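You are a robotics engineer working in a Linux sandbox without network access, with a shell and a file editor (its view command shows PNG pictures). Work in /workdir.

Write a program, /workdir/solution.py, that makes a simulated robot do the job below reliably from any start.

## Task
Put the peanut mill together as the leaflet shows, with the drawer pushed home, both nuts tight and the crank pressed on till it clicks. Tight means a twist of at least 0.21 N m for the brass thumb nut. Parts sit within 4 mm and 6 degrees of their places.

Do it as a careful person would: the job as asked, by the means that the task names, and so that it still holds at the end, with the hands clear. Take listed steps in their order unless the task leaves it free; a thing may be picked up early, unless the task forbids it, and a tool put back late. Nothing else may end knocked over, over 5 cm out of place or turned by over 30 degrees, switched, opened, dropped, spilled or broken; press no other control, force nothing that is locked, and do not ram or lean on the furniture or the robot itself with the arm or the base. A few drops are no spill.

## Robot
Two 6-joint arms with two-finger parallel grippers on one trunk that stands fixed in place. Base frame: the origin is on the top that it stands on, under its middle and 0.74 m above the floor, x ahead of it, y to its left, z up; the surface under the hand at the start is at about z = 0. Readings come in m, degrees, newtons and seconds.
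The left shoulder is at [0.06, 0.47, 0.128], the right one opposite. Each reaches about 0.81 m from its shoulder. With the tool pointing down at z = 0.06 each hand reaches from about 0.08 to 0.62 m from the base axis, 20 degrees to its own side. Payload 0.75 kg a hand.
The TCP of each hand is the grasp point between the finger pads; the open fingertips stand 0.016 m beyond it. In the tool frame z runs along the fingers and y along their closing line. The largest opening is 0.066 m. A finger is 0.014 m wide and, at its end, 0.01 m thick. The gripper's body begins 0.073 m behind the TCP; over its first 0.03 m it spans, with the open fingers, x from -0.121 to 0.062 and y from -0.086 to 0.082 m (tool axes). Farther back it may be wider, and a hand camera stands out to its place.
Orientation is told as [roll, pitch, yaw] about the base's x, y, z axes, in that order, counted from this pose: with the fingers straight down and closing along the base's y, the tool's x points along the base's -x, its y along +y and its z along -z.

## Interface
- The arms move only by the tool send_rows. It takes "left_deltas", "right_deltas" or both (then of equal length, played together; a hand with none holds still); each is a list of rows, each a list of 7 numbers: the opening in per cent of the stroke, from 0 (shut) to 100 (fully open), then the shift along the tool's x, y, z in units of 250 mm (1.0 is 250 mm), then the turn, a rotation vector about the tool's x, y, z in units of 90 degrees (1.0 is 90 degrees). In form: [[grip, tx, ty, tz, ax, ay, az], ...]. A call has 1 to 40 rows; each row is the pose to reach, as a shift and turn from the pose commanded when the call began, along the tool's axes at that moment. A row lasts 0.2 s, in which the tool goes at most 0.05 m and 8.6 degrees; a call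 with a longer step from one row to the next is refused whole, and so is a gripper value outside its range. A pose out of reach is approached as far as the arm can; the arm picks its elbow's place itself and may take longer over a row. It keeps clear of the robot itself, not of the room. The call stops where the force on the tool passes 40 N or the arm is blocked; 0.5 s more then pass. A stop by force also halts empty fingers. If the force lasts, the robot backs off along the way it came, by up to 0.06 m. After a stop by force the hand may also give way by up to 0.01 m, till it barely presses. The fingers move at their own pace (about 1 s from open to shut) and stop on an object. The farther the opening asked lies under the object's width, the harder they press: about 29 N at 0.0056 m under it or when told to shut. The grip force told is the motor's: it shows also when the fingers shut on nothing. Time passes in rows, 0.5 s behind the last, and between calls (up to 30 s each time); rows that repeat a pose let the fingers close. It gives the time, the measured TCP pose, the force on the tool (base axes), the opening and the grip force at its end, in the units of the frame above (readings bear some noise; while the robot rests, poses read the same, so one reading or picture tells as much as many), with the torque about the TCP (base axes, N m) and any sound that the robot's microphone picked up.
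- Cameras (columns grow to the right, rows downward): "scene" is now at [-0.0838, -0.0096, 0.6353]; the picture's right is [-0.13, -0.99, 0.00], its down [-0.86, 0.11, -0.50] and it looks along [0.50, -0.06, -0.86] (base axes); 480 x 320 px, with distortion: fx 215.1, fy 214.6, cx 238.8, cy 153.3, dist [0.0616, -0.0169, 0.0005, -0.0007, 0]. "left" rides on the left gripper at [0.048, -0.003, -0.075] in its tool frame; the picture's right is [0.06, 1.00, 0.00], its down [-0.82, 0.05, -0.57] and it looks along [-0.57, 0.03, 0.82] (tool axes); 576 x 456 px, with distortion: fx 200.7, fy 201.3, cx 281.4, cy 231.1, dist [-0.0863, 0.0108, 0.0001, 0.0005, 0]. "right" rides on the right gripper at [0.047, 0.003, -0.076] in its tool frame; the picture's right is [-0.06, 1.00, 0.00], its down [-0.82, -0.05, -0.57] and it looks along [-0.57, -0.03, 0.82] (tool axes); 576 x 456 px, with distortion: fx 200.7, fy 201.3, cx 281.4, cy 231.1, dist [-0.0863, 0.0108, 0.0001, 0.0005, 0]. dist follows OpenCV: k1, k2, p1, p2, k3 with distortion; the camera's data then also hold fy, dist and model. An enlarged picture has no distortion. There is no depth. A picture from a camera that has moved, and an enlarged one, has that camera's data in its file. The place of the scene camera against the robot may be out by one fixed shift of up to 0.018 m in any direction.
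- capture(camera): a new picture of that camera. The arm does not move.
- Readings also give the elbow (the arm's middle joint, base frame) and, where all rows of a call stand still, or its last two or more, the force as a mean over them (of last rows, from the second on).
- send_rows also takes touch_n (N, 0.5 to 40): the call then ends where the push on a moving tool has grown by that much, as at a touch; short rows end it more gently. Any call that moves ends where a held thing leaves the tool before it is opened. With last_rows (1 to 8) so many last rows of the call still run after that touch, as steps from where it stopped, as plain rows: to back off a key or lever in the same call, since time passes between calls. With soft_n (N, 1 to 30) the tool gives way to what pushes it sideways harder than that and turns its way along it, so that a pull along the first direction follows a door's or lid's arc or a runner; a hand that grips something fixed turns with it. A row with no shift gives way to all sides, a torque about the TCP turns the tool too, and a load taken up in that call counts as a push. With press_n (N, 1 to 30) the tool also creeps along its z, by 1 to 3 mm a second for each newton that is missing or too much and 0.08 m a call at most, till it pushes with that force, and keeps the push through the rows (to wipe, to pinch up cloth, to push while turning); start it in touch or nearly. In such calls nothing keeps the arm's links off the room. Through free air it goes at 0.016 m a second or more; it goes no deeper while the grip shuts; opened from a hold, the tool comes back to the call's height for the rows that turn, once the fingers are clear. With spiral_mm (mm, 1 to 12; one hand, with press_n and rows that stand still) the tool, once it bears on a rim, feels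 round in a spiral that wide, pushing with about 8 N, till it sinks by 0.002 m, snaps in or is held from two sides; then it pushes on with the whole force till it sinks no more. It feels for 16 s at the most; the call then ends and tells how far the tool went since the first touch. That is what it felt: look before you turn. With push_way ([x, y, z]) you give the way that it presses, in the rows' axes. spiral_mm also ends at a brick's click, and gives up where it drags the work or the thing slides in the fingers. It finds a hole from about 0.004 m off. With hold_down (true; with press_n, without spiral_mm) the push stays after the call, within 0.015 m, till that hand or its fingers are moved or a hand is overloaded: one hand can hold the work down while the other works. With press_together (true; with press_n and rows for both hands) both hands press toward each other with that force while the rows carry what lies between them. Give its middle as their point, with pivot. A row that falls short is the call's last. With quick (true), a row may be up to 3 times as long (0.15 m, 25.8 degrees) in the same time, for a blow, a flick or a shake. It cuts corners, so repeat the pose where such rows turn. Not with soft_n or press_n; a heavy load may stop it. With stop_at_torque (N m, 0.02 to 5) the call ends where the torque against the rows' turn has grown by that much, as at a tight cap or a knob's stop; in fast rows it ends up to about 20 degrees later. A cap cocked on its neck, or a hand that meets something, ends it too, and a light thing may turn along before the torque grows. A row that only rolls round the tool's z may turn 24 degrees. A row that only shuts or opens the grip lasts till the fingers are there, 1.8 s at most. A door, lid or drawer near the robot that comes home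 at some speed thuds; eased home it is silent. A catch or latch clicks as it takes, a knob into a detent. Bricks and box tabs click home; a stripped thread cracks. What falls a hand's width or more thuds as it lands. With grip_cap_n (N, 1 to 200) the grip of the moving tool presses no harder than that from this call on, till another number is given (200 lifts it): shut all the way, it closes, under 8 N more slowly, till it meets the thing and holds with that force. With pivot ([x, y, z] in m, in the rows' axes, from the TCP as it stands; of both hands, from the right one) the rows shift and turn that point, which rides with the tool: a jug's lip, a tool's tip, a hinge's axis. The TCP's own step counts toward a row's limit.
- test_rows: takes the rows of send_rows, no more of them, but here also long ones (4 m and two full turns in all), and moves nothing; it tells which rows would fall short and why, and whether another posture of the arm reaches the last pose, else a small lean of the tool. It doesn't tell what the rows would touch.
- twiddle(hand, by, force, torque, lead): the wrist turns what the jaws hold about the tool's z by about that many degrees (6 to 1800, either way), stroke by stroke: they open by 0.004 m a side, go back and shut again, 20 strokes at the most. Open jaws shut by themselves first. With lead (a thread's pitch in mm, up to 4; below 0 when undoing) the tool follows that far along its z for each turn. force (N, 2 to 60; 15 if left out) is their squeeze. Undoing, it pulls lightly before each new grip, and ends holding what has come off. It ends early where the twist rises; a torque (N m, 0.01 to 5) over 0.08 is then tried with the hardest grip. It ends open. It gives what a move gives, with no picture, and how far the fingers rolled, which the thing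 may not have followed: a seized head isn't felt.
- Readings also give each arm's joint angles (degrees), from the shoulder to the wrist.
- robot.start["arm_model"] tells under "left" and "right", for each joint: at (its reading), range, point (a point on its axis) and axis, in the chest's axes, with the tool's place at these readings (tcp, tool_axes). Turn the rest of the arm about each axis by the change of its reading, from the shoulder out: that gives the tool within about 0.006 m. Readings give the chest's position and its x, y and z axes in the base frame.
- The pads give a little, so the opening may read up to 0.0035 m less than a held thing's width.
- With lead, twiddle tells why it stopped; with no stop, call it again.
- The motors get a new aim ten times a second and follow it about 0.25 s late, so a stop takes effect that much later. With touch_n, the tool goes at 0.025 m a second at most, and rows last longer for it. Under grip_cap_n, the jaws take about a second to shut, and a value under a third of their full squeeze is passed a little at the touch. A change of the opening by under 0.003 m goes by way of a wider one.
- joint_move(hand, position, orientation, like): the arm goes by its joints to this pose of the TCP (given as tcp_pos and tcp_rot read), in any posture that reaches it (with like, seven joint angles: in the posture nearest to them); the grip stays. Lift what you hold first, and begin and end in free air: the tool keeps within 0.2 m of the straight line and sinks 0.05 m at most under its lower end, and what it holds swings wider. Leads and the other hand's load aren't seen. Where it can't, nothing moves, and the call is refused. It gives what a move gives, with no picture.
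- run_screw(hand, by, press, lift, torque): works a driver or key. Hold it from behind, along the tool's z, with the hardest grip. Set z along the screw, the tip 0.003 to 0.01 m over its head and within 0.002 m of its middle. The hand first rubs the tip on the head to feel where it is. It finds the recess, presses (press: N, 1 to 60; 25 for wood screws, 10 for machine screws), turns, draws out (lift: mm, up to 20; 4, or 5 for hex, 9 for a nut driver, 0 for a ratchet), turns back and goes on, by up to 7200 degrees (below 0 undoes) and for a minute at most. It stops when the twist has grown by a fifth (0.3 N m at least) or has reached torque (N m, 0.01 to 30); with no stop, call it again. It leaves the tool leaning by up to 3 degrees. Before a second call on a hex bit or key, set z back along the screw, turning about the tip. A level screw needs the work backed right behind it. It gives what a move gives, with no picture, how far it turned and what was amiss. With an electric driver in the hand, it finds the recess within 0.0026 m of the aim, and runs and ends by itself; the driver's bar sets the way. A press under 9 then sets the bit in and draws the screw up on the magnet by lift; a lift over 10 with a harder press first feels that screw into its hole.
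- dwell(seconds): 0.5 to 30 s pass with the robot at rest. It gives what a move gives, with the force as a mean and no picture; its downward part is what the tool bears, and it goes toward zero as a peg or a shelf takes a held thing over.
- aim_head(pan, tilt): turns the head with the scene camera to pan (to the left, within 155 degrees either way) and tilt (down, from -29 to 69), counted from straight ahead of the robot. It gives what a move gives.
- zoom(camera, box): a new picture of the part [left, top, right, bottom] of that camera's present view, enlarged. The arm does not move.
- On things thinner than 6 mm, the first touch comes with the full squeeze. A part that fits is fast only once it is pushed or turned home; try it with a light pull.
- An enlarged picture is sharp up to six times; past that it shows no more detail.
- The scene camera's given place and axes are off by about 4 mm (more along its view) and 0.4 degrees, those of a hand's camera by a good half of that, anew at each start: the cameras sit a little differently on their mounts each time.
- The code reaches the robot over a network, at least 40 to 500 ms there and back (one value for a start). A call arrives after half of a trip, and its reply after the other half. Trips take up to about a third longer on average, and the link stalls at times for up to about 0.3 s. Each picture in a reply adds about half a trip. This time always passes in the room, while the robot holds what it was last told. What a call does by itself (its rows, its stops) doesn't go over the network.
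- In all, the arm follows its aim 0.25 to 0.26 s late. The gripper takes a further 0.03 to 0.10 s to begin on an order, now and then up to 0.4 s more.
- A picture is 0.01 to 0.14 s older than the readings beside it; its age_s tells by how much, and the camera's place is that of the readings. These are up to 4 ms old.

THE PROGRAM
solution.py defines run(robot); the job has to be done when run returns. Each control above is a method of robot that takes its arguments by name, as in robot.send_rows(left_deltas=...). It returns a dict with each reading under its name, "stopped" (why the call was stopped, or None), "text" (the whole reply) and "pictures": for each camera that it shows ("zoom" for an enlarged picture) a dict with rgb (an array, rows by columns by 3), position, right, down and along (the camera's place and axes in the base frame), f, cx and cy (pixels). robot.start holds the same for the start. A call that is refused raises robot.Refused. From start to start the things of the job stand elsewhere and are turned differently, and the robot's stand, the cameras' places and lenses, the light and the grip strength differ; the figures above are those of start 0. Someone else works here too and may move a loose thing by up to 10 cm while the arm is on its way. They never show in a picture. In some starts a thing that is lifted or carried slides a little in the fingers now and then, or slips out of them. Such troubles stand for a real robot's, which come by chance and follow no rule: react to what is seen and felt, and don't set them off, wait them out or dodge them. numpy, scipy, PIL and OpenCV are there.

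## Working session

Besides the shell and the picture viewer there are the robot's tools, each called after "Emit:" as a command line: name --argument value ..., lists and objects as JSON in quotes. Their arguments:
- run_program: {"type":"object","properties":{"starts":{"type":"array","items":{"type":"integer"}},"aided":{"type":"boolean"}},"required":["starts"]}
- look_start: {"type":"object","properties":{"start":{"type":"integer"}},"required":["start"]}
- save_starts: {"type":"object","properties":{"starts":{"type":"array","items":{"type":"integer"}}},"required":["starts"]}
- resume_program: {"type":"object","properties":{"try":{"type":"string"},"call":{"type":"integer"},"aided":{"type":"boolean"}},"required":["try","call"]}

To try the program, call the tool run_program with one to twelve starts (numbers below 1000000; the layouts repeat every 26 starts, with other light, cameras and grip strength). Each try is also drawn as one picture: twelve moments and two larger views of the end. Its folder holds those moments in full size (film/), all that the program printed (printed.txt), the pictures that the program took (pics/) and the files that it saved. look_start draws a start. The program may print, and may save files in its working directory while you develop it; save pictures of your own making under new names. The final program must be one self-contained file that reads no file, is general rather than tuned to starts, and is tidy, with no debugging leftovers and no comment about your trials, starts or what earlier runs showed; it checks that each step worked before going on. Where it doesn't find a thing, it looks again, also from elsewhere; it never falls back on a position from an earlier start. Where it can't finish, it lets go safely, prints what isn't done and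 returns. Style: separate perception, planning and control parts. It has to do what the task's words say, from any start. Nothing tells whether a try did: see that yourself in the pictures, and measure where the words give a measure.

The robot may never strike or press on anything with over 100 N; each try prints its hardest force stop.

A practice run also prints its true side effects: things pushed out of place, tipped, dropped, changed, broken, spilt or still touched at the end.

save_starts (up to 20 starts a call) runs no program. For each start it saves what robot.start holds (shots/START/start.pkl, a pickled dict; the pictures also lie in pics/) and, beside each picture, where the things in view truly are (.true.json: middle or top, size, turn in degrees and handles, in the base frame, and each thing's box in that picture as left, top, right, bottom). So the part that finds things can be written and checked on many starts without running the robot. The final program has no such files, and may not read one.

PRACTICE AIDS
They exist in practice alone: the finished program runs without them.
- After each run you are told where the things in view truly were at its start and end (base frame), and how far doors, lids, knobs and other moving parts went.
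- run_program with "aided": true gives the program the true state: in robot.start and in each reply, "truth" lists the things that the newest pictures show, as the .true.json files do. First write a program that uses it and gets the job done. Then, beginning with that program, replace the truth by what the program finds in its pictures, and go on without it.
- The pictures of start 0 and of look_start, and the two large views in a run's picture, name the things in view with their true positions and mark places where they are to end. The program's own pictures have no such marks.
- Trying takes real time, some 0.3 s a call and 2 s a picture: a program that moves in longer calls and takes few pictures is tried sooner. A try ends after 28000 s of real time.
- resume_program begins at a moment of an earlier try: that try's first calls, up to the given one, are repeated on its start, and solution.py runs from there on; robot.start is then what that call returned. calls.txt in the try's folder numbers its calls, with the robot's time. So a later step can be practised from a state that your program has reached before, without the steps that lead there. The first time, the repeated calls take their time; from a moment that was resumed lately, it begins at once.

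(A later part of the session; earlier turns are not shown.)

```bash
cd /workdir; cat dev/plan.py dev/parts.py
```

```text
# ----------------------------------------------------------------------------
# Planning: paths, clearance and grasps
# ----------------------------------------------------------------------------
ROW_TIME = 0.2
SAG_ROOM = 18 * MM
AWKWARD, FORBIDDEN = 12.0, 45.0
SHARED_AREA, POLE_ROOM = (vec(0.06, -0.045), vec(0.16, 0.05)), 0.099
DETOURS = [(0.0, 1), (0.07, 1), (0.07, 0), (0.14, 1), (0.14, 0)]


def tool_axes(azimuth, lean=0.0, roll=0.0):
    """Fingers that point down and lean toward the azimuth; with no roll the camera is on the low side."""
    return about(EZ, azimuth) @ about(EY, -lean) @ TOOL_DOWN @ about(EZ, roll)


def cheapest(options):
    return min(options, key=lambda option: option[0])


def bearing(source, target):
    return np.degrees(np.arctan2(target[1] - source[1], target[0] - source[0]))


def straight_path(chain, q, goal, speed, goal_angles=None):
    """Joint angles, one set for each row, that take the tool along a straight line and ease in and out."""
    start = chain.forward(q)
    end = chain.inverse(goal, q) if goal_angles is None else goal_angles
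    if end is None:
        raise Trouble("a pose is out of reach")
    length = max(np.linalg.norm(goal.p - start.p), 0.2 * np.abs(end - q).max())
    count = int(1.3 * length / (speed * ROW_TIME)) + 2
    path = []
    for t in np.arange(1, count + 1) / count:
        share = 0.4 * t + 0.3 * (1 - np.cos(np.pi * t))
        between = q + share * (end - q)
        R = chain.forward(between).R
        along = unit(start.R[:, 2] + share * (goal.R[:, 2] - start.R[:, 2]))
        angles = chain.inverse(Pose(start.p + share * (goal.p - start.p), rot_between(R[:, 2], along) @ R), between)
        path.append(between if angles is None or np.abs(angles - between).max() > 0.8 else angles)
    return path


def path_through(chain, q, stops):
    """Joint angles from the first stop, which lies near q, through the others; None if one is out of reach."""
    angles = [chain.inverse(stops[0], q)] + [chain.natural(stop) for stop in stops[1:]]
    if any(stop is None for stop in angles):
        return None
    path = angles[:1]
    for stop, end in zip(stops[1:], angles[1:]):
        path += straight_path(chain, path[-1], stop, 0.13, end)
    return path


class Planner:
    """Judges poses of a hand against the arm's reach and against everything that is known to stand around."""

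    def __init__(self, sight):
        self.sight, self.belief, self.chains = sight, sight.belief, sight.link.chains
        feet, guards = ([Thing(solids, Pose(chain.shoulder * vec(1, 1, 0))) for chain in self.chains.values()]
                        for solids in (ARM_FOOT, FOOT_GUARD))
        self.fixtures, self.guards = (np.concatenate([thing.cloud(10 * MM) for thing in (Thing(POLE, Pose()), *things)])
                                      for things in (feet, guards))
        self.pole, self.tried_grasps = Thing(POLE, Pose()).cloud(10 * MM), []

    def obstacles(self, *without):
        return np.concatenate([self.fixtures] + [thing.cloud(8 * MM) for thing in self.sight.things(*without)])

    @staticmethod
    def clearance(solids, pose, obstacles):
        """How far the solids at that pose stay from the points, up to 30 mm."""
        local, room = pose.inv()(obstacles).T.copy(), 30 * MM
        for solid in solids:
            low, high = solid.corners.min(0)[:, None] - room, solid.corners.max(0)[:, None] + room
            room = solid.distance(local[:, np.all((local > low) & (local < high), 0)].T).min(initial=room)
        return room

    def strain(self, hand, pose):
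        """A cost that grows toward the limits of the arm's reach and toward a straight wrist."""
        q = self.chains[hand].natural(pose)
        if q is None:
            return np.inf
        elbow, forearm, wrist, roll = np.abs(np.degrees(q[2:]))
        excess = vec((55 - elbow) / 15, (elbow - 150) / 15, (forearm - 60) / 30, (22 - wrist) / 10, (roll - 150) / 10)
        return np.sum(np.maximum(excess, 0) ** 2)

    def cost(self, hand, poses, gap, obstacles):
        """How awkward it is for the hand to take these poses. The fingers may come closer than the rest of it."""
        solids, total = gripper(gap), 0.0
        for pose in poses:
            heights = [pose(solid.corners)[:, 2].min() for solid in solids]
            room = min(self.clearance(solids[:2], pose, obstacles) + 8 * MM, 3 * min(heights[:2]) + 5 * MM,
                       self.clearance(solids[2:], pose, obstacles), min(heights[2:]) - 15 * MM,
                       3 * self.clearance(HAND_GUARD, pose, self.guards) - 5 * MM)
            total += self.strain(hand, pose) + (max(0.0, 20 * MM - room) / (7 * MM)) ** 2
        return total

    def viewpoint(self, hand, point):
        """A pose from which the hand's camera looks down at the point aslant: from behind or else from the side."""
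        shoulder = self.chains[hand].shoulder
        azimuth, back = bearing(shoulder, point), min(np.linalg.norm((point - shoulder)[:2]) - 0.2, 0.06)
        aside = 0.8 * (0.06 - back) * np.sign(shoulder[1])
        return Pose(point * vec(1, 1, 0) + about(EZ, azimuth) @ vec(-back, aside, 0.19), tool_axes(azimuth, 5))

    def grasp_cost(self, hand, grasp, part, obstacles):
        tool = part * grasp.tool
        failures = sum(apart(tool, failed) < 18 * MM for failed in self.tried_grasps)
        on_pole = self.clearance(gripper(grasp.opening), tool, self.pole) < 3 * MM
        return grasp.penalty + 3 * failures + FORBIDDEN * on_pole + self.cost(
            hand, [tool, backed_off(tool, grasp.standoff)], grasp.opening, obstacles)

    def best_grasp(self, hand, name, part, later_cost=lambda grasp: 0.0):
        """The cost of the least awkward way to take the part at that pose, and that way."""
        obstacles = self.obstacles(hand, name)
        return cheapest((later_cost(grasp) + self.grasp_cost(hand, grasp, part, obstacles), grasp)
                        for grasp in grasps_for(name))

    def bare_spots(self, name):
        """The roomiest bare spot in each row of the area that both hands reach, each after its drawback."""
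        (x0, y0), (x1, y1) = SHARED_AREA
        view, obstacles = self.sight.survey("scene", SHARED_AREA), self.obstacles(name, *HANDS)
        disc = level_steps(np.linspace(-22, 22, 7) * MM)[:, :3]

        def rated_spot(x, y):
            room = np.linalg.norm(obstacles[obstacles[:, 2] < 0.06, :2] - (x, y), axis=1).min()
            bare = view.has_colour(view.project(disc + (x, y, 0)), WALNUT).mean()
            return max(0.0, 55 * MM - room) / (12 * MM) + 30 * (1 - bare) + abs(y) / (30 * MM), Pose((x, y, 0))

        return [cheapest(rated_spot(x, y) for x in np.arange(x0, x1, 0.005) if np.hypot(x, y) > POLE_ROOM)
                for y in np.arange(y0, y1, 0.015)]

    def meeting_place(self, name, giver, grasp, taker):
        """The pose in which a hand puts down a part, held with that grasp, for the taker."""
        obstacles, options = self.obstacles(name, *HANDS), []
        for drawback, spot in self.bare_spots(name):
            taking = self.best_grasp(taker, name, spot, regrasp_cost)[0]
            for place in (upright(spot.p, yaw) for yaw in range(0, 360, 15)):
                options.append((drawback + taking + self.grasp_cost(giver, grasp, place, obstacles), place))
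        return cheapest(options)[1]

    def way_to_right(self, name, vacated):
        """The hand and the grasp with which to stand a fallen part up, and the pose in which to put it down.

        That is at a vacated place in the tray or, for a round part, on the bare table.
        """
        solids, obstacles, options = SHAPES[name].solids, self.obstacles(name, *HANDS), []
        spots = [(0.0, Pose(place)) for place in vacated] + ([] if SHAPES[name].period else self.bare_spots(name))
        bounds = [Block(Thing(solids, Pose()).cloud(20 * MM) / MM, UNKNOWN)]

        def ways(part, hands):
            return sorted(((self.grasp_cost(hand, grasp, part, obstacles), hand, grasp, attitude) for hand in hands
                           for grasp, attitude in righting_grasps(name, part)), key=lambda way: way[0])

        def taking_anew(hand, place):
            return ways(place, [hand])[0][0] if place.lean > FALLEN_OVER else self.best_grasp(hand, name, place)[0]

        for taking, hand, grasp, attitude in ways(self.belief.pose(name), HANDS)[:4]:
            settled = resting(solids, attitude).pose
            for drawback, spot in spots:
                for place in (upright(spot.p, yaw) * settled for yaw in range(0, 360, 20)):
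                    crowding = max(0.0, 12 * MM - self.clearance(bounds, place, obstacles)) / (2 * MM)
                    placing = drawback + crowding + self.grasp_cost(hand, grasp, place, obstacles) - grasp.penalty
                    options.append((taking + placing, hand, grasp, place))
        cost, *way = cheapest((cost + taking_anew(hand, place), hand, grasp, place)
                              for cost, hand, grasp, place in sorted(options, key=lambda option: option[0])[:40])
        if cost > 2 * AWKWARD:
            raise Trouble(f"the {name} has fallen where it cannot be taken")
        return way

    def drawer_pitch(self, hand, tool_in_drawer):
        """The least awkward pitch at which to bring in the drawer, held in that way, and its cost."""
        mill, obstacles = self.belief.pose("body"), self.obstacles(hand, "drawer")
        front = [Block(solid.cloud(10 * MM) / MM, UNKNOWN) for solid in (DRAWER[0], DRAWER[-1])]
        rated = []
        for pitch in (0, 15, 28, 40):
            poses = [mill * drawer_entry(level, pitch) for level in vec(10, 0, -10, -18, -26) * MM]
            room = min(self.clearance(front, pose, self.fixtures) for pose in poses)
            holding = self.cost(hand, [pose * tool_in_drawer for pose in poses[::2]], 0.0, obstacles)
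            rated.append((pitch / 20 + (max(0.0, 10 * MM - room) / (3 * MM)) ** 2 + holding, pitch))
        return min(rated)

    def way_to_push(self, hand, short):
        """The least awkward side, azimuth and lean at which to push the drawer that last stretch."""
        mill, obstacles = self.belief.pose("body"), self.obstacles(hand, "drawer")
        ways = [(side, azimuth, lean) for side in (1, -1) for azimuth in (0, -15, 15, 30) for lean in (20, 10, 0, -10)]
        return min(ways, key=lambda way: (20 - way[2]) / 40 + self.cost(
            hand, [mill * drawer_push(distance, *way) for distance in (short + 8 * MM, short / 2, 0)], 0.0, obstacles))

    def route(self, hand, goal, gap, load=None):
        """Joint angles that take the hand up and across to a place over the goal, clear of everything."""
        chain, q = self.chains[hand], self.belief.angles[hand] + self.belief.joint_error(hand)
        start = chain.forward(q)
        solids, obstacles = gripper(gap), self.obstacles(hand, load)
        if load is not None:
            solids = solids + [Block(start.inv()(self.sight.thing(load).cloud(20 * MM)) / MM, UNKNOWN)]
        roomiest = (-np.inf, None)
        for detour, turn_early in DETOURS:
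            for height in min(start.p[2], goal.p[2]) + np.r_[-1, np.arange(0, 0.25, 0.015)]:
                stops = [Pose(np.r_[pose.p[:2], max(pose.p[2], height)], pose.R)
                         for pose in (start, goal.shifted(SAG_ROOM * EZ))]
                if detour:
                    stops.insert(1, Pose((stops[0].p + stops[1].p) / 2 + detour * EX, stops[turn_early].R))
                across = path_through(chain, q, stops)
                if across is None:
                    break
                rooms = [self.clearance(solids, chain.forward(angles), obstacles) for angles in across]
                path = (straight_path(chain, q, stops[0], 0.1) if stops[0].p[2] > start.p[2] else []) + across[1:]
                if min(rooms) >= max(4 * MM, min(25 * MM, rooms[0] - 3 * MM, rooms[-1] - 3 * MM)):
                    return path
                if min(rooms) > roomiest[0] + 1 * MM:
                    roomiest = min(rooms), path
        if roomiest[0] < 4 * MM:
            raise Trouble(f"there is no free way for the {hand} hand")
        return roomiest[1]
# ----------------------------------------------------------------------------
# Planning: how each part is held and where it goes
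# ----------------------------------------------------------------------------
@dataclass
class Grasp:
    """A hand's pose in the part's frame, the opening to come with, and how wide the part is there."""
    tool: Pose
    opening: float
    width: float
    standoff: float
    penalty: float = 0.0


@dataclass
class Seat:
    """A part's place in the mill's frame, and its way there.

    It is brought to the level `hover`, has to find its way at each of the `entries`, and runs along its `guides`.
    """
    place: Pose
    hover: float
    entries: tuple
    guides: tuple


def seat_at(place, hover, entries, guides=()):
    return Seat(Pose(vec(*place) * MM), hover * MM, tuple(vec(*entries) * MM), guides)


SEATS = {"drawer": seat_at((-56.1, 0, 14), 10, [0]),
         "ring": seat_at((0, 0, 74), 99, [81.1]),
         "spindle": seat_at((0, 0, 76), 158, [125.2], ["ring"]),
         "hopper": seat_at((0, 0, 96), 212, [110]),
         "near nut": seat_at((0, STUD_Y, 100.3), 128, [110], ["hopper"]),
         "far nut": seat_at((0, -STUD_Y, 100.3), 128, [110], ["hopper"]),
         "cover": seat_at((0, 0, 145), 212, [194, 178], ["hopper", "spindle"]),
         "crank": seat_at((0, 0, 178), 212, [194], ["cover", "spindle"])}
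NUTS = ("near nut", "far nut")
FALLEN_OVER, ROUNDABOUT = 35.0, 8.0

# Where a part that has fallen over is pinched to stand it up again, and how far apart its flat ends are (mm).
HOLDS = {"spindle": [(0, 0, z) for z in (58, 42, 74, 90)], "crank": [(0, -70.2, 45)],
         "near nut": [(0, 0, 12)], "far nut": [(0, 0, 12)]}
ROOM_LEFT_BY = {"spindle": ["ring"], "crank": ["cover"], "near nut": ["drawer", "hopper"], "far nut": ["drawer", "hopper"]}
FLATS = {"crank": 20.3, "near nut": 18.0, "far nut": 18.0}
MOUTH, SLOT_HEIGHT, DRAWER_BACK = -55 * MM, 47 * MM, vec(97, 0, 40) * MM


def pinching(point, axes, pinch=PINCH):
    """The tool's pose that has the middle of its pads at the point (mm)."""
    return Pose(vec(*point) * MM - axes @ pinch, axes)


def grasps_for(name):
    """The ways to take a part that stands upright."""
    circle = range(0, 360, 15)
    if name == "drawer":
        return [Grasp(pinching((22, side * 38.3, 30), tool_axes(0, lean)), 30 * MM, 3.4 * MM, 50 * MM,
                      0.3 * (side < 0) + lean / 60) for side in (1, -1) for lean in (0, 12, 24)]
    if name == "ring":
        return [Grasp(pinching((0, 0, 19), tool_axes(turn, 25)), FULL_GAP, 56 * MM, 45 * MM) for turn in circle]
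    if name == "spindle":
        return [Grasp(pinching((0, 0, 58), tool_axes(turn, 30)), 50 * MM, 18 * MM, 55 * MM) for turn in circle]
    if name == "hopper":
        return [Grasp(pinching(about(EZ, turn) @ vec(-41, 0, 44), tool_axes(turn, 16, -90)), 28 * MM, 6 * MM,
                      50 * MM) for turn in circle]
    if name == "cover":
        return [Grasp(pinching((0, 0, 21.5), tool_axes(turn, 30)), 56 * MM, 30 * MM, 45 * MM) for turn in circle]
    if name == "crank":
        return [Grasp(pinching((0, 0, 13), tool_axes(90 + turn, 20 + lean)), 50 * MM, 25.8 * MM, 45 * MM,
                      abs(turn) / 15 + abs(lean) / 10) for turn in (0, -30, 30) for lean in (0, -10, 10)]
    return [nut_grasp(turn, lean) for lean in (0, -12, -22) for turn in circle]


def nut_grasp(turn, lean=0):
    """Only a grasp from straight above serves for screwing; a leaning one gets a nut out of a tight corner."""
    return Grasp(pinching((0, 0, 15), tool_axes(turn, lean), PINCH * EZ), 44 * MM, 27.6 * MM, 45 * MM, abs(lean) / 20)


def regrasp_cost(grasp):
    """A nut that is held with a lean has to be put down and taken anew."""
    return 7.0 * (grasp.penalty > 0)


def righting_grasps(name, part):
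    """The ways to take a part that has fallen over, each with the attitude in which to put it down.

    The fingers close along a level line and swing about it; a nut tips the last of the way by itself.
    A part that lies badly for that is first laid down elsewhere as it is.
    """
    width, up, swing = grasps_for(name)[0].width, part.R[2], 77 if name in NUTS else 110
    floor = Thing(SHAPES[name].solids, part).cloud(5 * MM)[:, 2].min()
    points = [point + up * max(0.0, 13 - (part(point * MM)[2] - floor) / MM) for point in np.array(HOLDS[name], float)]
    downward = bearing(up, (0, 0))

    def grasp(point, turn, lean, roll, width=width, penalty=0.0):
        return Grasp(pinching(point, tool_axes(turn, lean, roll)), width + 18 * MM, width, 45 * MM, penalty)

    ways = [(grasp(point, turn, part.lean - back, roll), about(EY, max(0.0, part.lean - swing)) @ about(EZ, -turn))
            for point in points for turn in (range(0, 360, 45) if part.lean > 160 else [downward])
            for back, roll in ((22, 0), (32, 0), (35, 180), (45, 180))]
    as_it_is = [grasp(point, downward, part.lean - back, roll, width, ROUNDABOUT)
                for point in points for back in (0, -20) for roll in (0, 180) if name != "crank"]
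    if name in FLATS and part.lean < 120:
        as_it_is += [grasp((0, 0, FLATS[name] / 2), downward + lean, 90, roll, FLATS[name] * MM, ROUNDABOUT)
                     for lean in (0, -25, 25) for roll in (-90, 90)]
    return ways + [(way, part.R) for way in as_it_is]


def backed_off(tool, distance):
    return tool.shifted(-distance * tool.R[:, 2])


def tool_for(place, tool_in_part, azimuth=None):
    """The tool's pose that puts the part at the place; a round part is turned so as to give the azimuth."""
    tool = place * tool_in_part
    if azimuth is None:
        return tool
    turn = about(place.R[:, 2], azimuth - bearing(tool.R[:, 0], (0, 0)))
    return Pose(place.p + turn @ (tool.p - place.p), turn @ tool.R)


def drawer_entry(level, pitch):
    """The drawer's pose in the mill's frame with the top of its back that far outside the mouth.

    It enters with its knob raised by `pitch` degrees, which clears the pole, and is level once it is well inside.
    """
    tilt = np.radians(pitch) * np.clip(1 + level / (26 * MM), 0, 1)
    height = DRAWER_BACK[2] * np.cos(tilt)
    slack = SLOT_HEIGHT - height + min(level, 0) * np.tan(tilt)
    back = vec(MOUTH - level, 0, SEATS["drawer"].place.p[2] + min(slack / 2, 3.2 * MM) + height)
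    return Pose(back, rot(tilt * EY)) * Pose(-DRAWER_BACK)


def drawer_push(short, side, azimuth, lean):
    """The shut hand's pose in the mill's frame at the drawer's front, with the drawer that far short of home.

    It bears on one side of the knob. It has the given lean near the pole, and leans back as it nears the mill.
    """
    axes = tool_axes(azimuth, np.interp(short, (5 * MM, 50 * MM), (20, lean)))
    return SEATS["drawer"].place.shifted(-short * EX) * pinching((-16.6, side * 26, 38), axes)


def level_of(name, pose):
    """How far a part at that pose in the mill's frame has come along its way in; the level falls as it goes."""
    return MOUTH - pose(DRAWER_BACK)[0] if name == "drawer" else pose.p[2]


def way_in(name):
    """Poses in the mill's frame at which a part may rest that has been let go over its place."""
    seat, outward = SEATS[name], -EX if name == "drawer" else EZ
    length = seat.entries[0] - level_of(name, seat.place)
    return [seat.place.shifted(outward * step) for step in np.linspace(0, length, int(length / (12 * MM)) + 2)]


def off_line(name, pose):
    """How far a part at that pose in the mill's frame is beside its way in."""
    return np.linalg.norm(np.delete(pose.p - SEATS[name].place.p, 0 if name == "drawer" else 2))
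```

```bash
cd /workdir; cat dev/sight.py dev/belief.py dev/search.py
```

```text
# ----------------------------------------------------------------------------
# Perception: taking pictures and measuring the parts in them
# ----------------------------------------------------------------------------
SURE, LIKELY, POSSIBLE = 0.68, 0.5, 0.42
NUDGED, SLIPPED, ROCKED = spread((8, 8, 0.5), 0.1, 8), spread(4, 5, 5), spread(0.7, 1, 1)
SEARCH_ORDER = {"body": "left", "cover": "right", "ring": "right", "crank": "right", "hopper": "right",
                "drawer": "left", "near nut": "left", "far nut": "left", "spindle": "right"}
TABLE_HALVES = {"left": (vec(-0.04, -0.06), vec(0.35, 0.42)), "right": (vec(-0.04, -0.42), vec(0.35, 0.06))}


def own_half_first(name):
    return sorted(HANDS, key=lambda half: half != SEARCH_ORDER[name])


class Sight:
    def __init__(self, link):
        self.link, self.belief = link, link.belief
        self.lenses = {camera: View(picture) for camera, picture in link.robot.start["pictures"].items()}
        self.belief.put("scene camera", self.lenses["scene"].pose, spread(9, 0.45, 0.45))
        for hand in HANDS:
            self.belief.put(hand + " camera", self.lenses[hand].pose, spread(2.3, 0.25, 0.25), hand)

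    def thing(self, name):
        solids = gripper(self.link.gap(name)) if name in HANDS else SHAPES[name].solids
        return Thing(solids, self.belief.pose(name))

    def things(self, *without):
        names = [name for name in SHAPES if self.belief.knows(name)] + list(HANDS)
        return [self.thing(name) for name in names if name not in without]

    def picture(self, camera, points, margin=0.0, grain=Shape.grain):
        """An enlarged picture that shows the points, with that margin (m) around them."""
        lens = self.lenses[camera]
        lens.pose = self.belief.pose(camera + " camera")
        around = np.concatenate([points + margin * way for way in (*np.eye(3), *-np.eye(3))])
        uv = np.clip(lens.project(around), 0, lens.size)
        low, high = uv.min(0), uv.max(0)
        finest = lens.f[0] * grain / np.linalg.norm(points.mean(0) - lens.pose.p)
        half = lens.size / 2 * np.clip(max(*(high - low) / lens.size, finest), 1 / 6, 0.95)
        middle = np.clip((low + high) / 2, half, lens.size - half)
        reply = self.link.call("zoom", camera=camera, box=[float(v) for v in (*(middle - half), *(middle + half))])
        view = View(reply["pictures"]["zoom"], camera + " camera")
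        if camera in HANDS:
            tool = view.pose * self.belief.nominal[view.camera].inv()
            angles = self.link.chains[camera].inverse(tool, self.belief.angles[camera])
            if angles is not None:
                self.belief.read_joints(camera, angles)
        view.pose = self.belief.pose(view.camera)
        return view

    def measure(self, view, name, slack=None, least=POSSIBLE):
        """Fit a thing in the view and take that in. If it is not where it should be, allow it `slack`.

        A hand stands for its own fingers. Returns whether the thing was seen.
        """
        view.pose = self.belief.pose(view.camera)
        thing = Thing(fingertips(self.link.gap(name)), self.belief.pose(name)) if name in HANDS else self.thing(name)
        others, prior = self.things(name), self.belief.doubt(name, view.camera)
        fit, moved = hunt_pose(view, thing, prior, others), False
        if fit.support < SURE and slack is not None:
            wide = hunt_pose(view, thing, prior + slack, others)
            if wide.beats(fit, 0.08):
                fit, moved = wide, True
            holder = self.belief.parent[name]
            if fit.support < SURE and view.camera == f"{holder} camera":
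                far = hunt_in_fingers(view, thing, self.belief.pose(holder) * Pose(PINCH), others)
                if far and far.merit > SURE and far.beats(fit, 0.15):
                    self.belief.put(name, far.pose, spread(2, 3, 3), holder)
                    return self.measure(view, name)
        if fit.support < least or fit.count < 20:
            return False
        if moved:
            self.belief.loosen(name, slack)
        self.belief.absorb(name, view.camera, fit)
        return True

    def survey(self, camera, area):
        low, high = area
        corners = [(x, y, z) for x in (low[0], high[0]) for y in (low[1], high[1]) for z in (0, 0.06)]
        return self.picture(camera, np.array(corners))

    def take_stock(self, camera, names, halves=HANDS):
        """Confirm the things at their places or search those halves of the table. Returns the ones not found."""
        views = {half: self.survey(camera, TABLE_HALVES[half]) for half in halves}
        missing = [name for name in names if not (self.belief.knows(name) and any(
            self.measure(view, name, NUDGED if name == "body" else None, SURE - 0.1) for view in views.values()))]
        for name in missing:
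            if name != "body":
                self.belief.forget(name)
        return [name for name in missing if not any(
            self.find(views[half], name, TABLE_HALVES[half])
            for half in own_half_first(name) if half in halves)]

    def find(self, view, name, area):
        """Search the area of the table for a part and take in where it stands. Returns whether it was found."""
        view.pose = self.belief.pose(view.camera)
        shape, others = SHAPES[name], self.things(name)
        standing_around = self.things(name, *HANDS) + [Thing(POLE, Pose())]
        for merit, thing in search_standing(view, shape, area, others):
            if merit * openness(view, thing, others) > LIKELY and not is_covered(thing, standing_around):
                standing = upright(np.r_[thing.pose.p[:2], shape.stands_at], thing.pose.yaw)
                self.belief.put(name, standing, spread((15, 15, 0.5 if name == "body" else 2), 0.15, 5))
                self.measure(view, name)
                return True
        return False

    def suspects(self, name, half):
        """The ways in which a fallen part may lie on that half of the table, grouped by spot, the best first."""
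        area, standing_around = TABLE_HALVES[half], self.things(name, *HANDS) + [Thing(POLE, Pose())]
        candidates = fallen_candidates(self.survey("scene", area), SHAPES[name], area, self.things(name))
        groups = []
        for _, thing in best_first(candidates):
            near = [group for group in groups if np.linalg.norm((group[0].middle - thing.middle)[:2]) < 30 * MM]
            if near:
                near[0].append(thing)
            else:
                groups.append([thing])
        return [group[:16] for group in groups if not is_covered(group[0], standing_around)]

    def tell_apart(self, camera, name, suspects, parent=None):
        """Look closely and take in the best of the suspects, if it is the part. Upright ones are preferred.

        The suspects lie loose on the table or, with the body as their parent, hang on the mill.
        """
        points = np.concatenate([thing.cloud(0.02) for thing in suspects])
        view = self.picture(camera, points, 15 * MM, SHAPES[name].grain)
        others = self.things(name)

        def merit(fit):
            return fit.merit * (1.0 if parent else openness(view, suspects[0].at(fit.pose), others))

        best = max((hunt_pose(view, thing, HANGING if parent else ASKEW, others) for thing in suspects),
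                   key=lambda fit: merit(fit) + 0.04 * (fit.pose.lean < 10))
        if merit(best) > (SURE + 0.07 if parent else SHAPES[name].proof):
            self.belief.put(name, best.pose, spread(5, 4, 4), parent)
            return self.measure(view, name)
        return False
# ----------------------------------------------------------------------------
# Perception: what is known of the parts, the cameras and the arms
# ----------------------------------------------------------------------------
JOINT_OFFSETS = np.radians([0.7, 0.7, 0.8, 2.0, 1.5, 4.0])
JOINT_PLAY = np.radians(0.2)
MODEL_ERROR = spread(0.15, 0.12, 0.12)


class Belief:
    """A Kalman filter in which every entry has six numbers.

    Parts and cameras are nudges of a pose in their parent's frame (the base, a hand or the mill).
    Each arm has the lasting offsets of its joints, and their play, which changes as they move.
    """

    def __init__(self, chains, angles):
        self.chains, self.angles = chains, dict(angles)
        self.slots, self.nominal, self.parent = {}, {}, {}
        self.x, self.P = np.zeros(0), np.zeros((0, 0))
        for hand in HANDS:
            self._restart(hand + " offsets", np.diag(JOINT_OFFSETS ** 2))
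            self._restart(hand + " play", np.eye(6) * JOINT_PLAY ** 2)

    def _restart(self, name, covariance):
        if name not in self.slots:
            self.slots[name] = slice(len(self.x), len(self.x) + 6)
            self.x, self.P = np.pad(self.x, (0, 6)), np.pad(self.P, (0, 6))
        slot = self.slots[name]
        self.x[slot] = self.P[slot, :] = self.P[:, slot] = 0
        self.P[slot, slot] = covariance

    def put(self, name, pose, covariance, parent=None):
        """Know a thing anew; its pose and covariance are given in the base frame."""
        frame = Pose() if parent is None else self.pose(parent)
        turn = np.kron(np.eye(2), frame.R.T)
        self.nominal[name], self.parent[name] = frame.inv() * pose, parent
        self._restart(name, turn @ covariance @ turn.T)

    def loosen(self, name, covariance):
        """Allow for a thing having moved in its parent's frame."""
        parent = self.parent[name]
        turn = np.eye(6) if parent is None else np.kron(np.eye(2), self.pose(parent).R.T)
        self.P[self.slots[name], self.slots[name]] += turn @ covariance @ turn.T

    def forget(self, name):
        self.nominal.pop(name, None)
        self.parent.pop(name, None)

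    def swap(self, a, b):
        for table in (self.slots, self.nominal, self.parent):
            table[a], table[b] = table[b], table[a]

    def knows(self, name):
        return name in self.nominal

    def read_joints(self, hand, angles):
        kept = np.exp(-np.abs(angles - self.angles[hand]) / 0.15)
        slot = self.slots[hand + " play"]
        self.x[slot] *= kept
        self.P[slot, :] *= kept[:, None]
        self.P[:, slot] *= kept
        self.P[slot, slot] += np.diag(1 - kept ** 2) * JOINT_PLAY ** 2
        self.angles[hand] = angles

    def joint_error(self, hand, x=None):
        x = self.x if x is None else x
        return x[self.slots[hand + " offsets"]] + x[self.slots[hand + " play"]]

    def pose(self, name, x=None):
        x = self.x if x is None else x
        if name in HANDS:
            return self.chains[name].forward(self.angles[name] + self.joint_error(name, x))
        local = self.nominal[name].nudged(x[self.slots[name]])
        return local if self.parent[name] is None else self.pose(self.parent[name], x) * local

    def _entries(self, name):
        if name in HANDS:
            return {name + " offsets", name + " play"}
        return set() if name is None else {name} | self._entries(self.parent[name])

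    def sensitivity(self, name, observer):
        """How the thing seems to be nudged, seen from the observer, for a change of each number."""
        pose, place = self.pose(name), self.pose(observer)
        H = np.zeros((6, len(self.x)))
        for entry in self._entries(name) ^ self._entries(observer):
            for k in range(self.slots[entry].start, self.slots[entry].stop):
                x = self.x.copy()
                x[k] += 1e-5
                H[:, k] = (place * self.pose(observer, x).inv() * self.pose(name, x)).minus(pose) / 1e-5
        return H

    def doubt(self, name, observer):
        """The covariance of the thing's pose as seen from the observer."""
        H = self.sensitivity(name, observer)
        return H @ self.P @ H.T + MODEL_ERROR

    def absorb(self, name, observer, fit):
        """Take in a fit that was made with doubt(name, observer) as its prior."""
        H = self.sensitivity(name, observer)
        prior = H @ self.P @ H.T + MODEL_ERROR
        gain = self.P @ H.T @ np.linalg.inv(prior)
        self.x = self.x + gain @ fit.pose.minus(self.pose(name))
        self.P = self.P - gain @ (prior - fit.covariance) @ gain.T
        self.P = (self.P + self.P.T) / 2
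# ----------------------------------------------------------------------------
# Perception: searching the table for a part
# ----------------------------------------------------------------------------
GRID, TILE = 3 * MM, 30
ON_THE_TABLE, ASKEW, HANGING = spread((5, 5, 7), 0.5, 5), spread(7, 12, 8), spread((1.2, 1.2, 5), 2.5, 4)


def best_first(rated_things):
    return sorted(rated_things, key=lambda pair: -pair[0])


def level_steps(ticks):
    grid = np.stack(np.meshgrid(ticks, ticks, indexing="ij"), -1).reshape(-1, 2)
    return np.pad(grid, ((0, 0), (0, 4)))


def visible_surface(view, thing, others=(), side=12):
    """Points of the thing that the view shows, and their materials."""
    uv = view.project(thing.cloud(15 * MM))
    ticks = [np.linspace(a, b, side + 2)[1:-1] for a, b in zip(uv.min(0), uv.max(0))]
    rays = view.rays(np.stack(np.meshgrid(*ticks), -1).reshape(-1, 2))
    depth, _, material = cast(view.pose.p, rays, [thing])
    seen = depth < cast(view.pose.p, rays, others)[0]
    return view.pose.p + rays[seen] * depth[seen, None], material[seen]


def likeness(view, thing, steps, blur):
    """How well the picture has the colours and the edges of the thing, for each of its level shifts."""
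    points, materials = visible_surface(view, thing)
    scores = np.zeros(len(steps))
    if len(points) >= 8:
        colour = view.has_colour(view.project(points + steps[:, None, :3]), materials).mean(1)
        likely = colour > 0.25
        outline = Outline(view, thing) if likely.any() else ()
        if len(outline) >= 6:
            scores[likely] = colour[likely] * edge_scores(outline, thing.pose, steps[likely], blur, limit=70)
    return scores


def likely_places(view, thing, area, count):
    """The best scores and places of the thing as it is shifted from the origin all over the area (two corners)."""
    low, high = area
    tiles = np.ceil((high - low) / (GRID * TILE)).astype(int)
    steps = level_steps((np.arange(TILE) - (TILE - 1) / 2) * GRID)
    scores = np.zeros(tiles * TILE, np.float32)
    for i, j in np.ndindex(*tiles):
        middle = np.r_[low + (vec(i, j) + 0.5) * GRID * TILE, 0]
        tile = likeness(view, thing.at(thing.pose.shifted(middle)), steps, 1.5)
        scores[i * TILE:(i + 1) * TILE, j * TILE:(j + 1) * TILE] = tile.reshape(TILE, TILE)
    peaks = np.argwhere((scores == cv2.dilate(scores, np.ones((7, 7)))) & (scores > 0.03))
    return best_first((scores[tuple(peak)], thing.at(thing.pose.shifted(np.r_[low + (peak + 0.5) * GRID, 0])))
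                      for peak in peaks if np.all(low + peak * GRID < high))[:count]


def best_turn(view, shape, spot, least_yaw):
    """The part's likeliest pose within half a turn, with its round mark at the spot."""
    steps, best = level_steps(np.arange(-2, 3) * 2.5 * MM), (-1.0, None)
    for yaw in least_yaw + np.arange(0, 180, 7.5):
        pose = upright(spot, yaw) * Pose(-shape.mark_at)
        scores = likeness(view, Thing(shape.solids, pose), steps, 2.0)
        if scores.max() > best[0]:
            best = scores.max(), pose.nudged(steps[scores.argmax()])
    return best[1]


def colour_match(view, thing, others):
    points, materials = visible_surface(view, thing, others, side=26)
    return float(view.has_colour(view.project(points), materials).mean()) if len(points) else 0.0


def is_covered(thing, others):
    """Whether one of the others rises above the thing's foot or above its middle."""
    around = unit(level_steps(vec(-8, 0, 8) * MM)[:, :3] - EZ)
    return any(np.any(cast(point + EZ, around, others)[0] < 1) for point in (thing.pose(12 * MM * EZ), thing.middle))


def openness(view, thing, others):
    """One for a thing that is mostly in plain view; less, the more of its outline the others hide."""
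    return min(1.0, len(Outline(view, thing, others)) / (0.7 * len(Outline(view, thing)) + 1))


def rated(view, thing, fit, others):
    return fit.support * colour_match(view, thing.at(fit.pose), others), thing.at(fit.pose)


def standing_candidates(view, shape, area, others):
    """Rough merits and places of a part that stands upright within the area, the best first."""
    poses = []
    for _, mark in likely_places(view, Thing(shape.mark, Pose(shape.stands_at * EZ)), area, 4 if shape.period else 8):
        poses += [best_turn(view, shape, mark.pose.p, yaw - 90) for yaw in range(0, shape.period, 180)] or [mark.pose]
    return best_first(rated(view, thing, fit_pose(view, thing, ON_THE_TABLE, others, (5, 3, 2)), others)
                      for thing in (Thing(shape.solids, pose) for pose in poses))


def search_standing(view, shape, area, others):
    """Merits and places of a part that stands upright within the area, the best first."""
    return best_first(rated(view, thing, hunt_pose(view, thing, ON_THE_TABLE, others), others)
                      for merit, thing in standing_candidates(view, shape, area, others)[:3] if merit > 0.2)


def resting(solids, R):
    """The solids in that attitude, with their middle over the origin and their lowest point at its height."""
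    thing = Thing(solids, Pose(R=R))
    return thing.at(Pose(-np.r_[thing.middle[:2], thing.cloud(5 * MM)[:, 2].min()], R))


def fallen_candidates(view, shape, area, others):
    """Rough merits and places of a part that stands, leans or lies within the area."""
    lying = []
    for attitude in shape.falls_to:
        pose = resting(shape.solids, attitude).pose.shifted(shape.stands_at * EZ)
        lying += likely_places(view, Thing(shape.solids, pose), area, 4)
    candidates = standing_candidates(view, shape, area, others) + [
        (rated(view, thing, fit_pose(view, thing, ASKEW, others, (5, 3, 2)), others)[0], thing)
        for _, thing in best_first(lying)[:50]]
    return [(merit * openness(view, thing, others), thing) for merit, thing in candidates]


def hunt_in_fingers(view, thing, pinch, others):
    """The best fit of a held thing that may have slid far, and swung about the closing line (y of `pinch`)."""
    ticks, rough = np.arange(-3, 4) * 2 * MM, []
    steps = np.pad([a * pinch.R[:, 0] + b * pinch.R[:, 2] for a in ticks for b in ticks], ((0, 0), (0, 3)))
    for swing in range(-42, 43, 7):
        for drop in vec(-10, 0, 10, 20, 30) * MM:
            pose = pinch * Pose(R=about(EY, swing)) * pinch.inv() * thing.pose * Pose(-drop * EZ)
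            outline = Outline(view, thing.at(pose), others)
            if len(outline) >= 40:
                scores = edge_scores(outline, pose, steps, 2.0)
                rough.append((scores.max(), thing.at(pose.nudged(steps[scores.argmax()]))))
    return max((hunt_pose(view, guess, spread(3, 4, 4), others) for _, guess in best_first(rough)[:6]),
               key=lambda fit: fit.merit, default=None)
```

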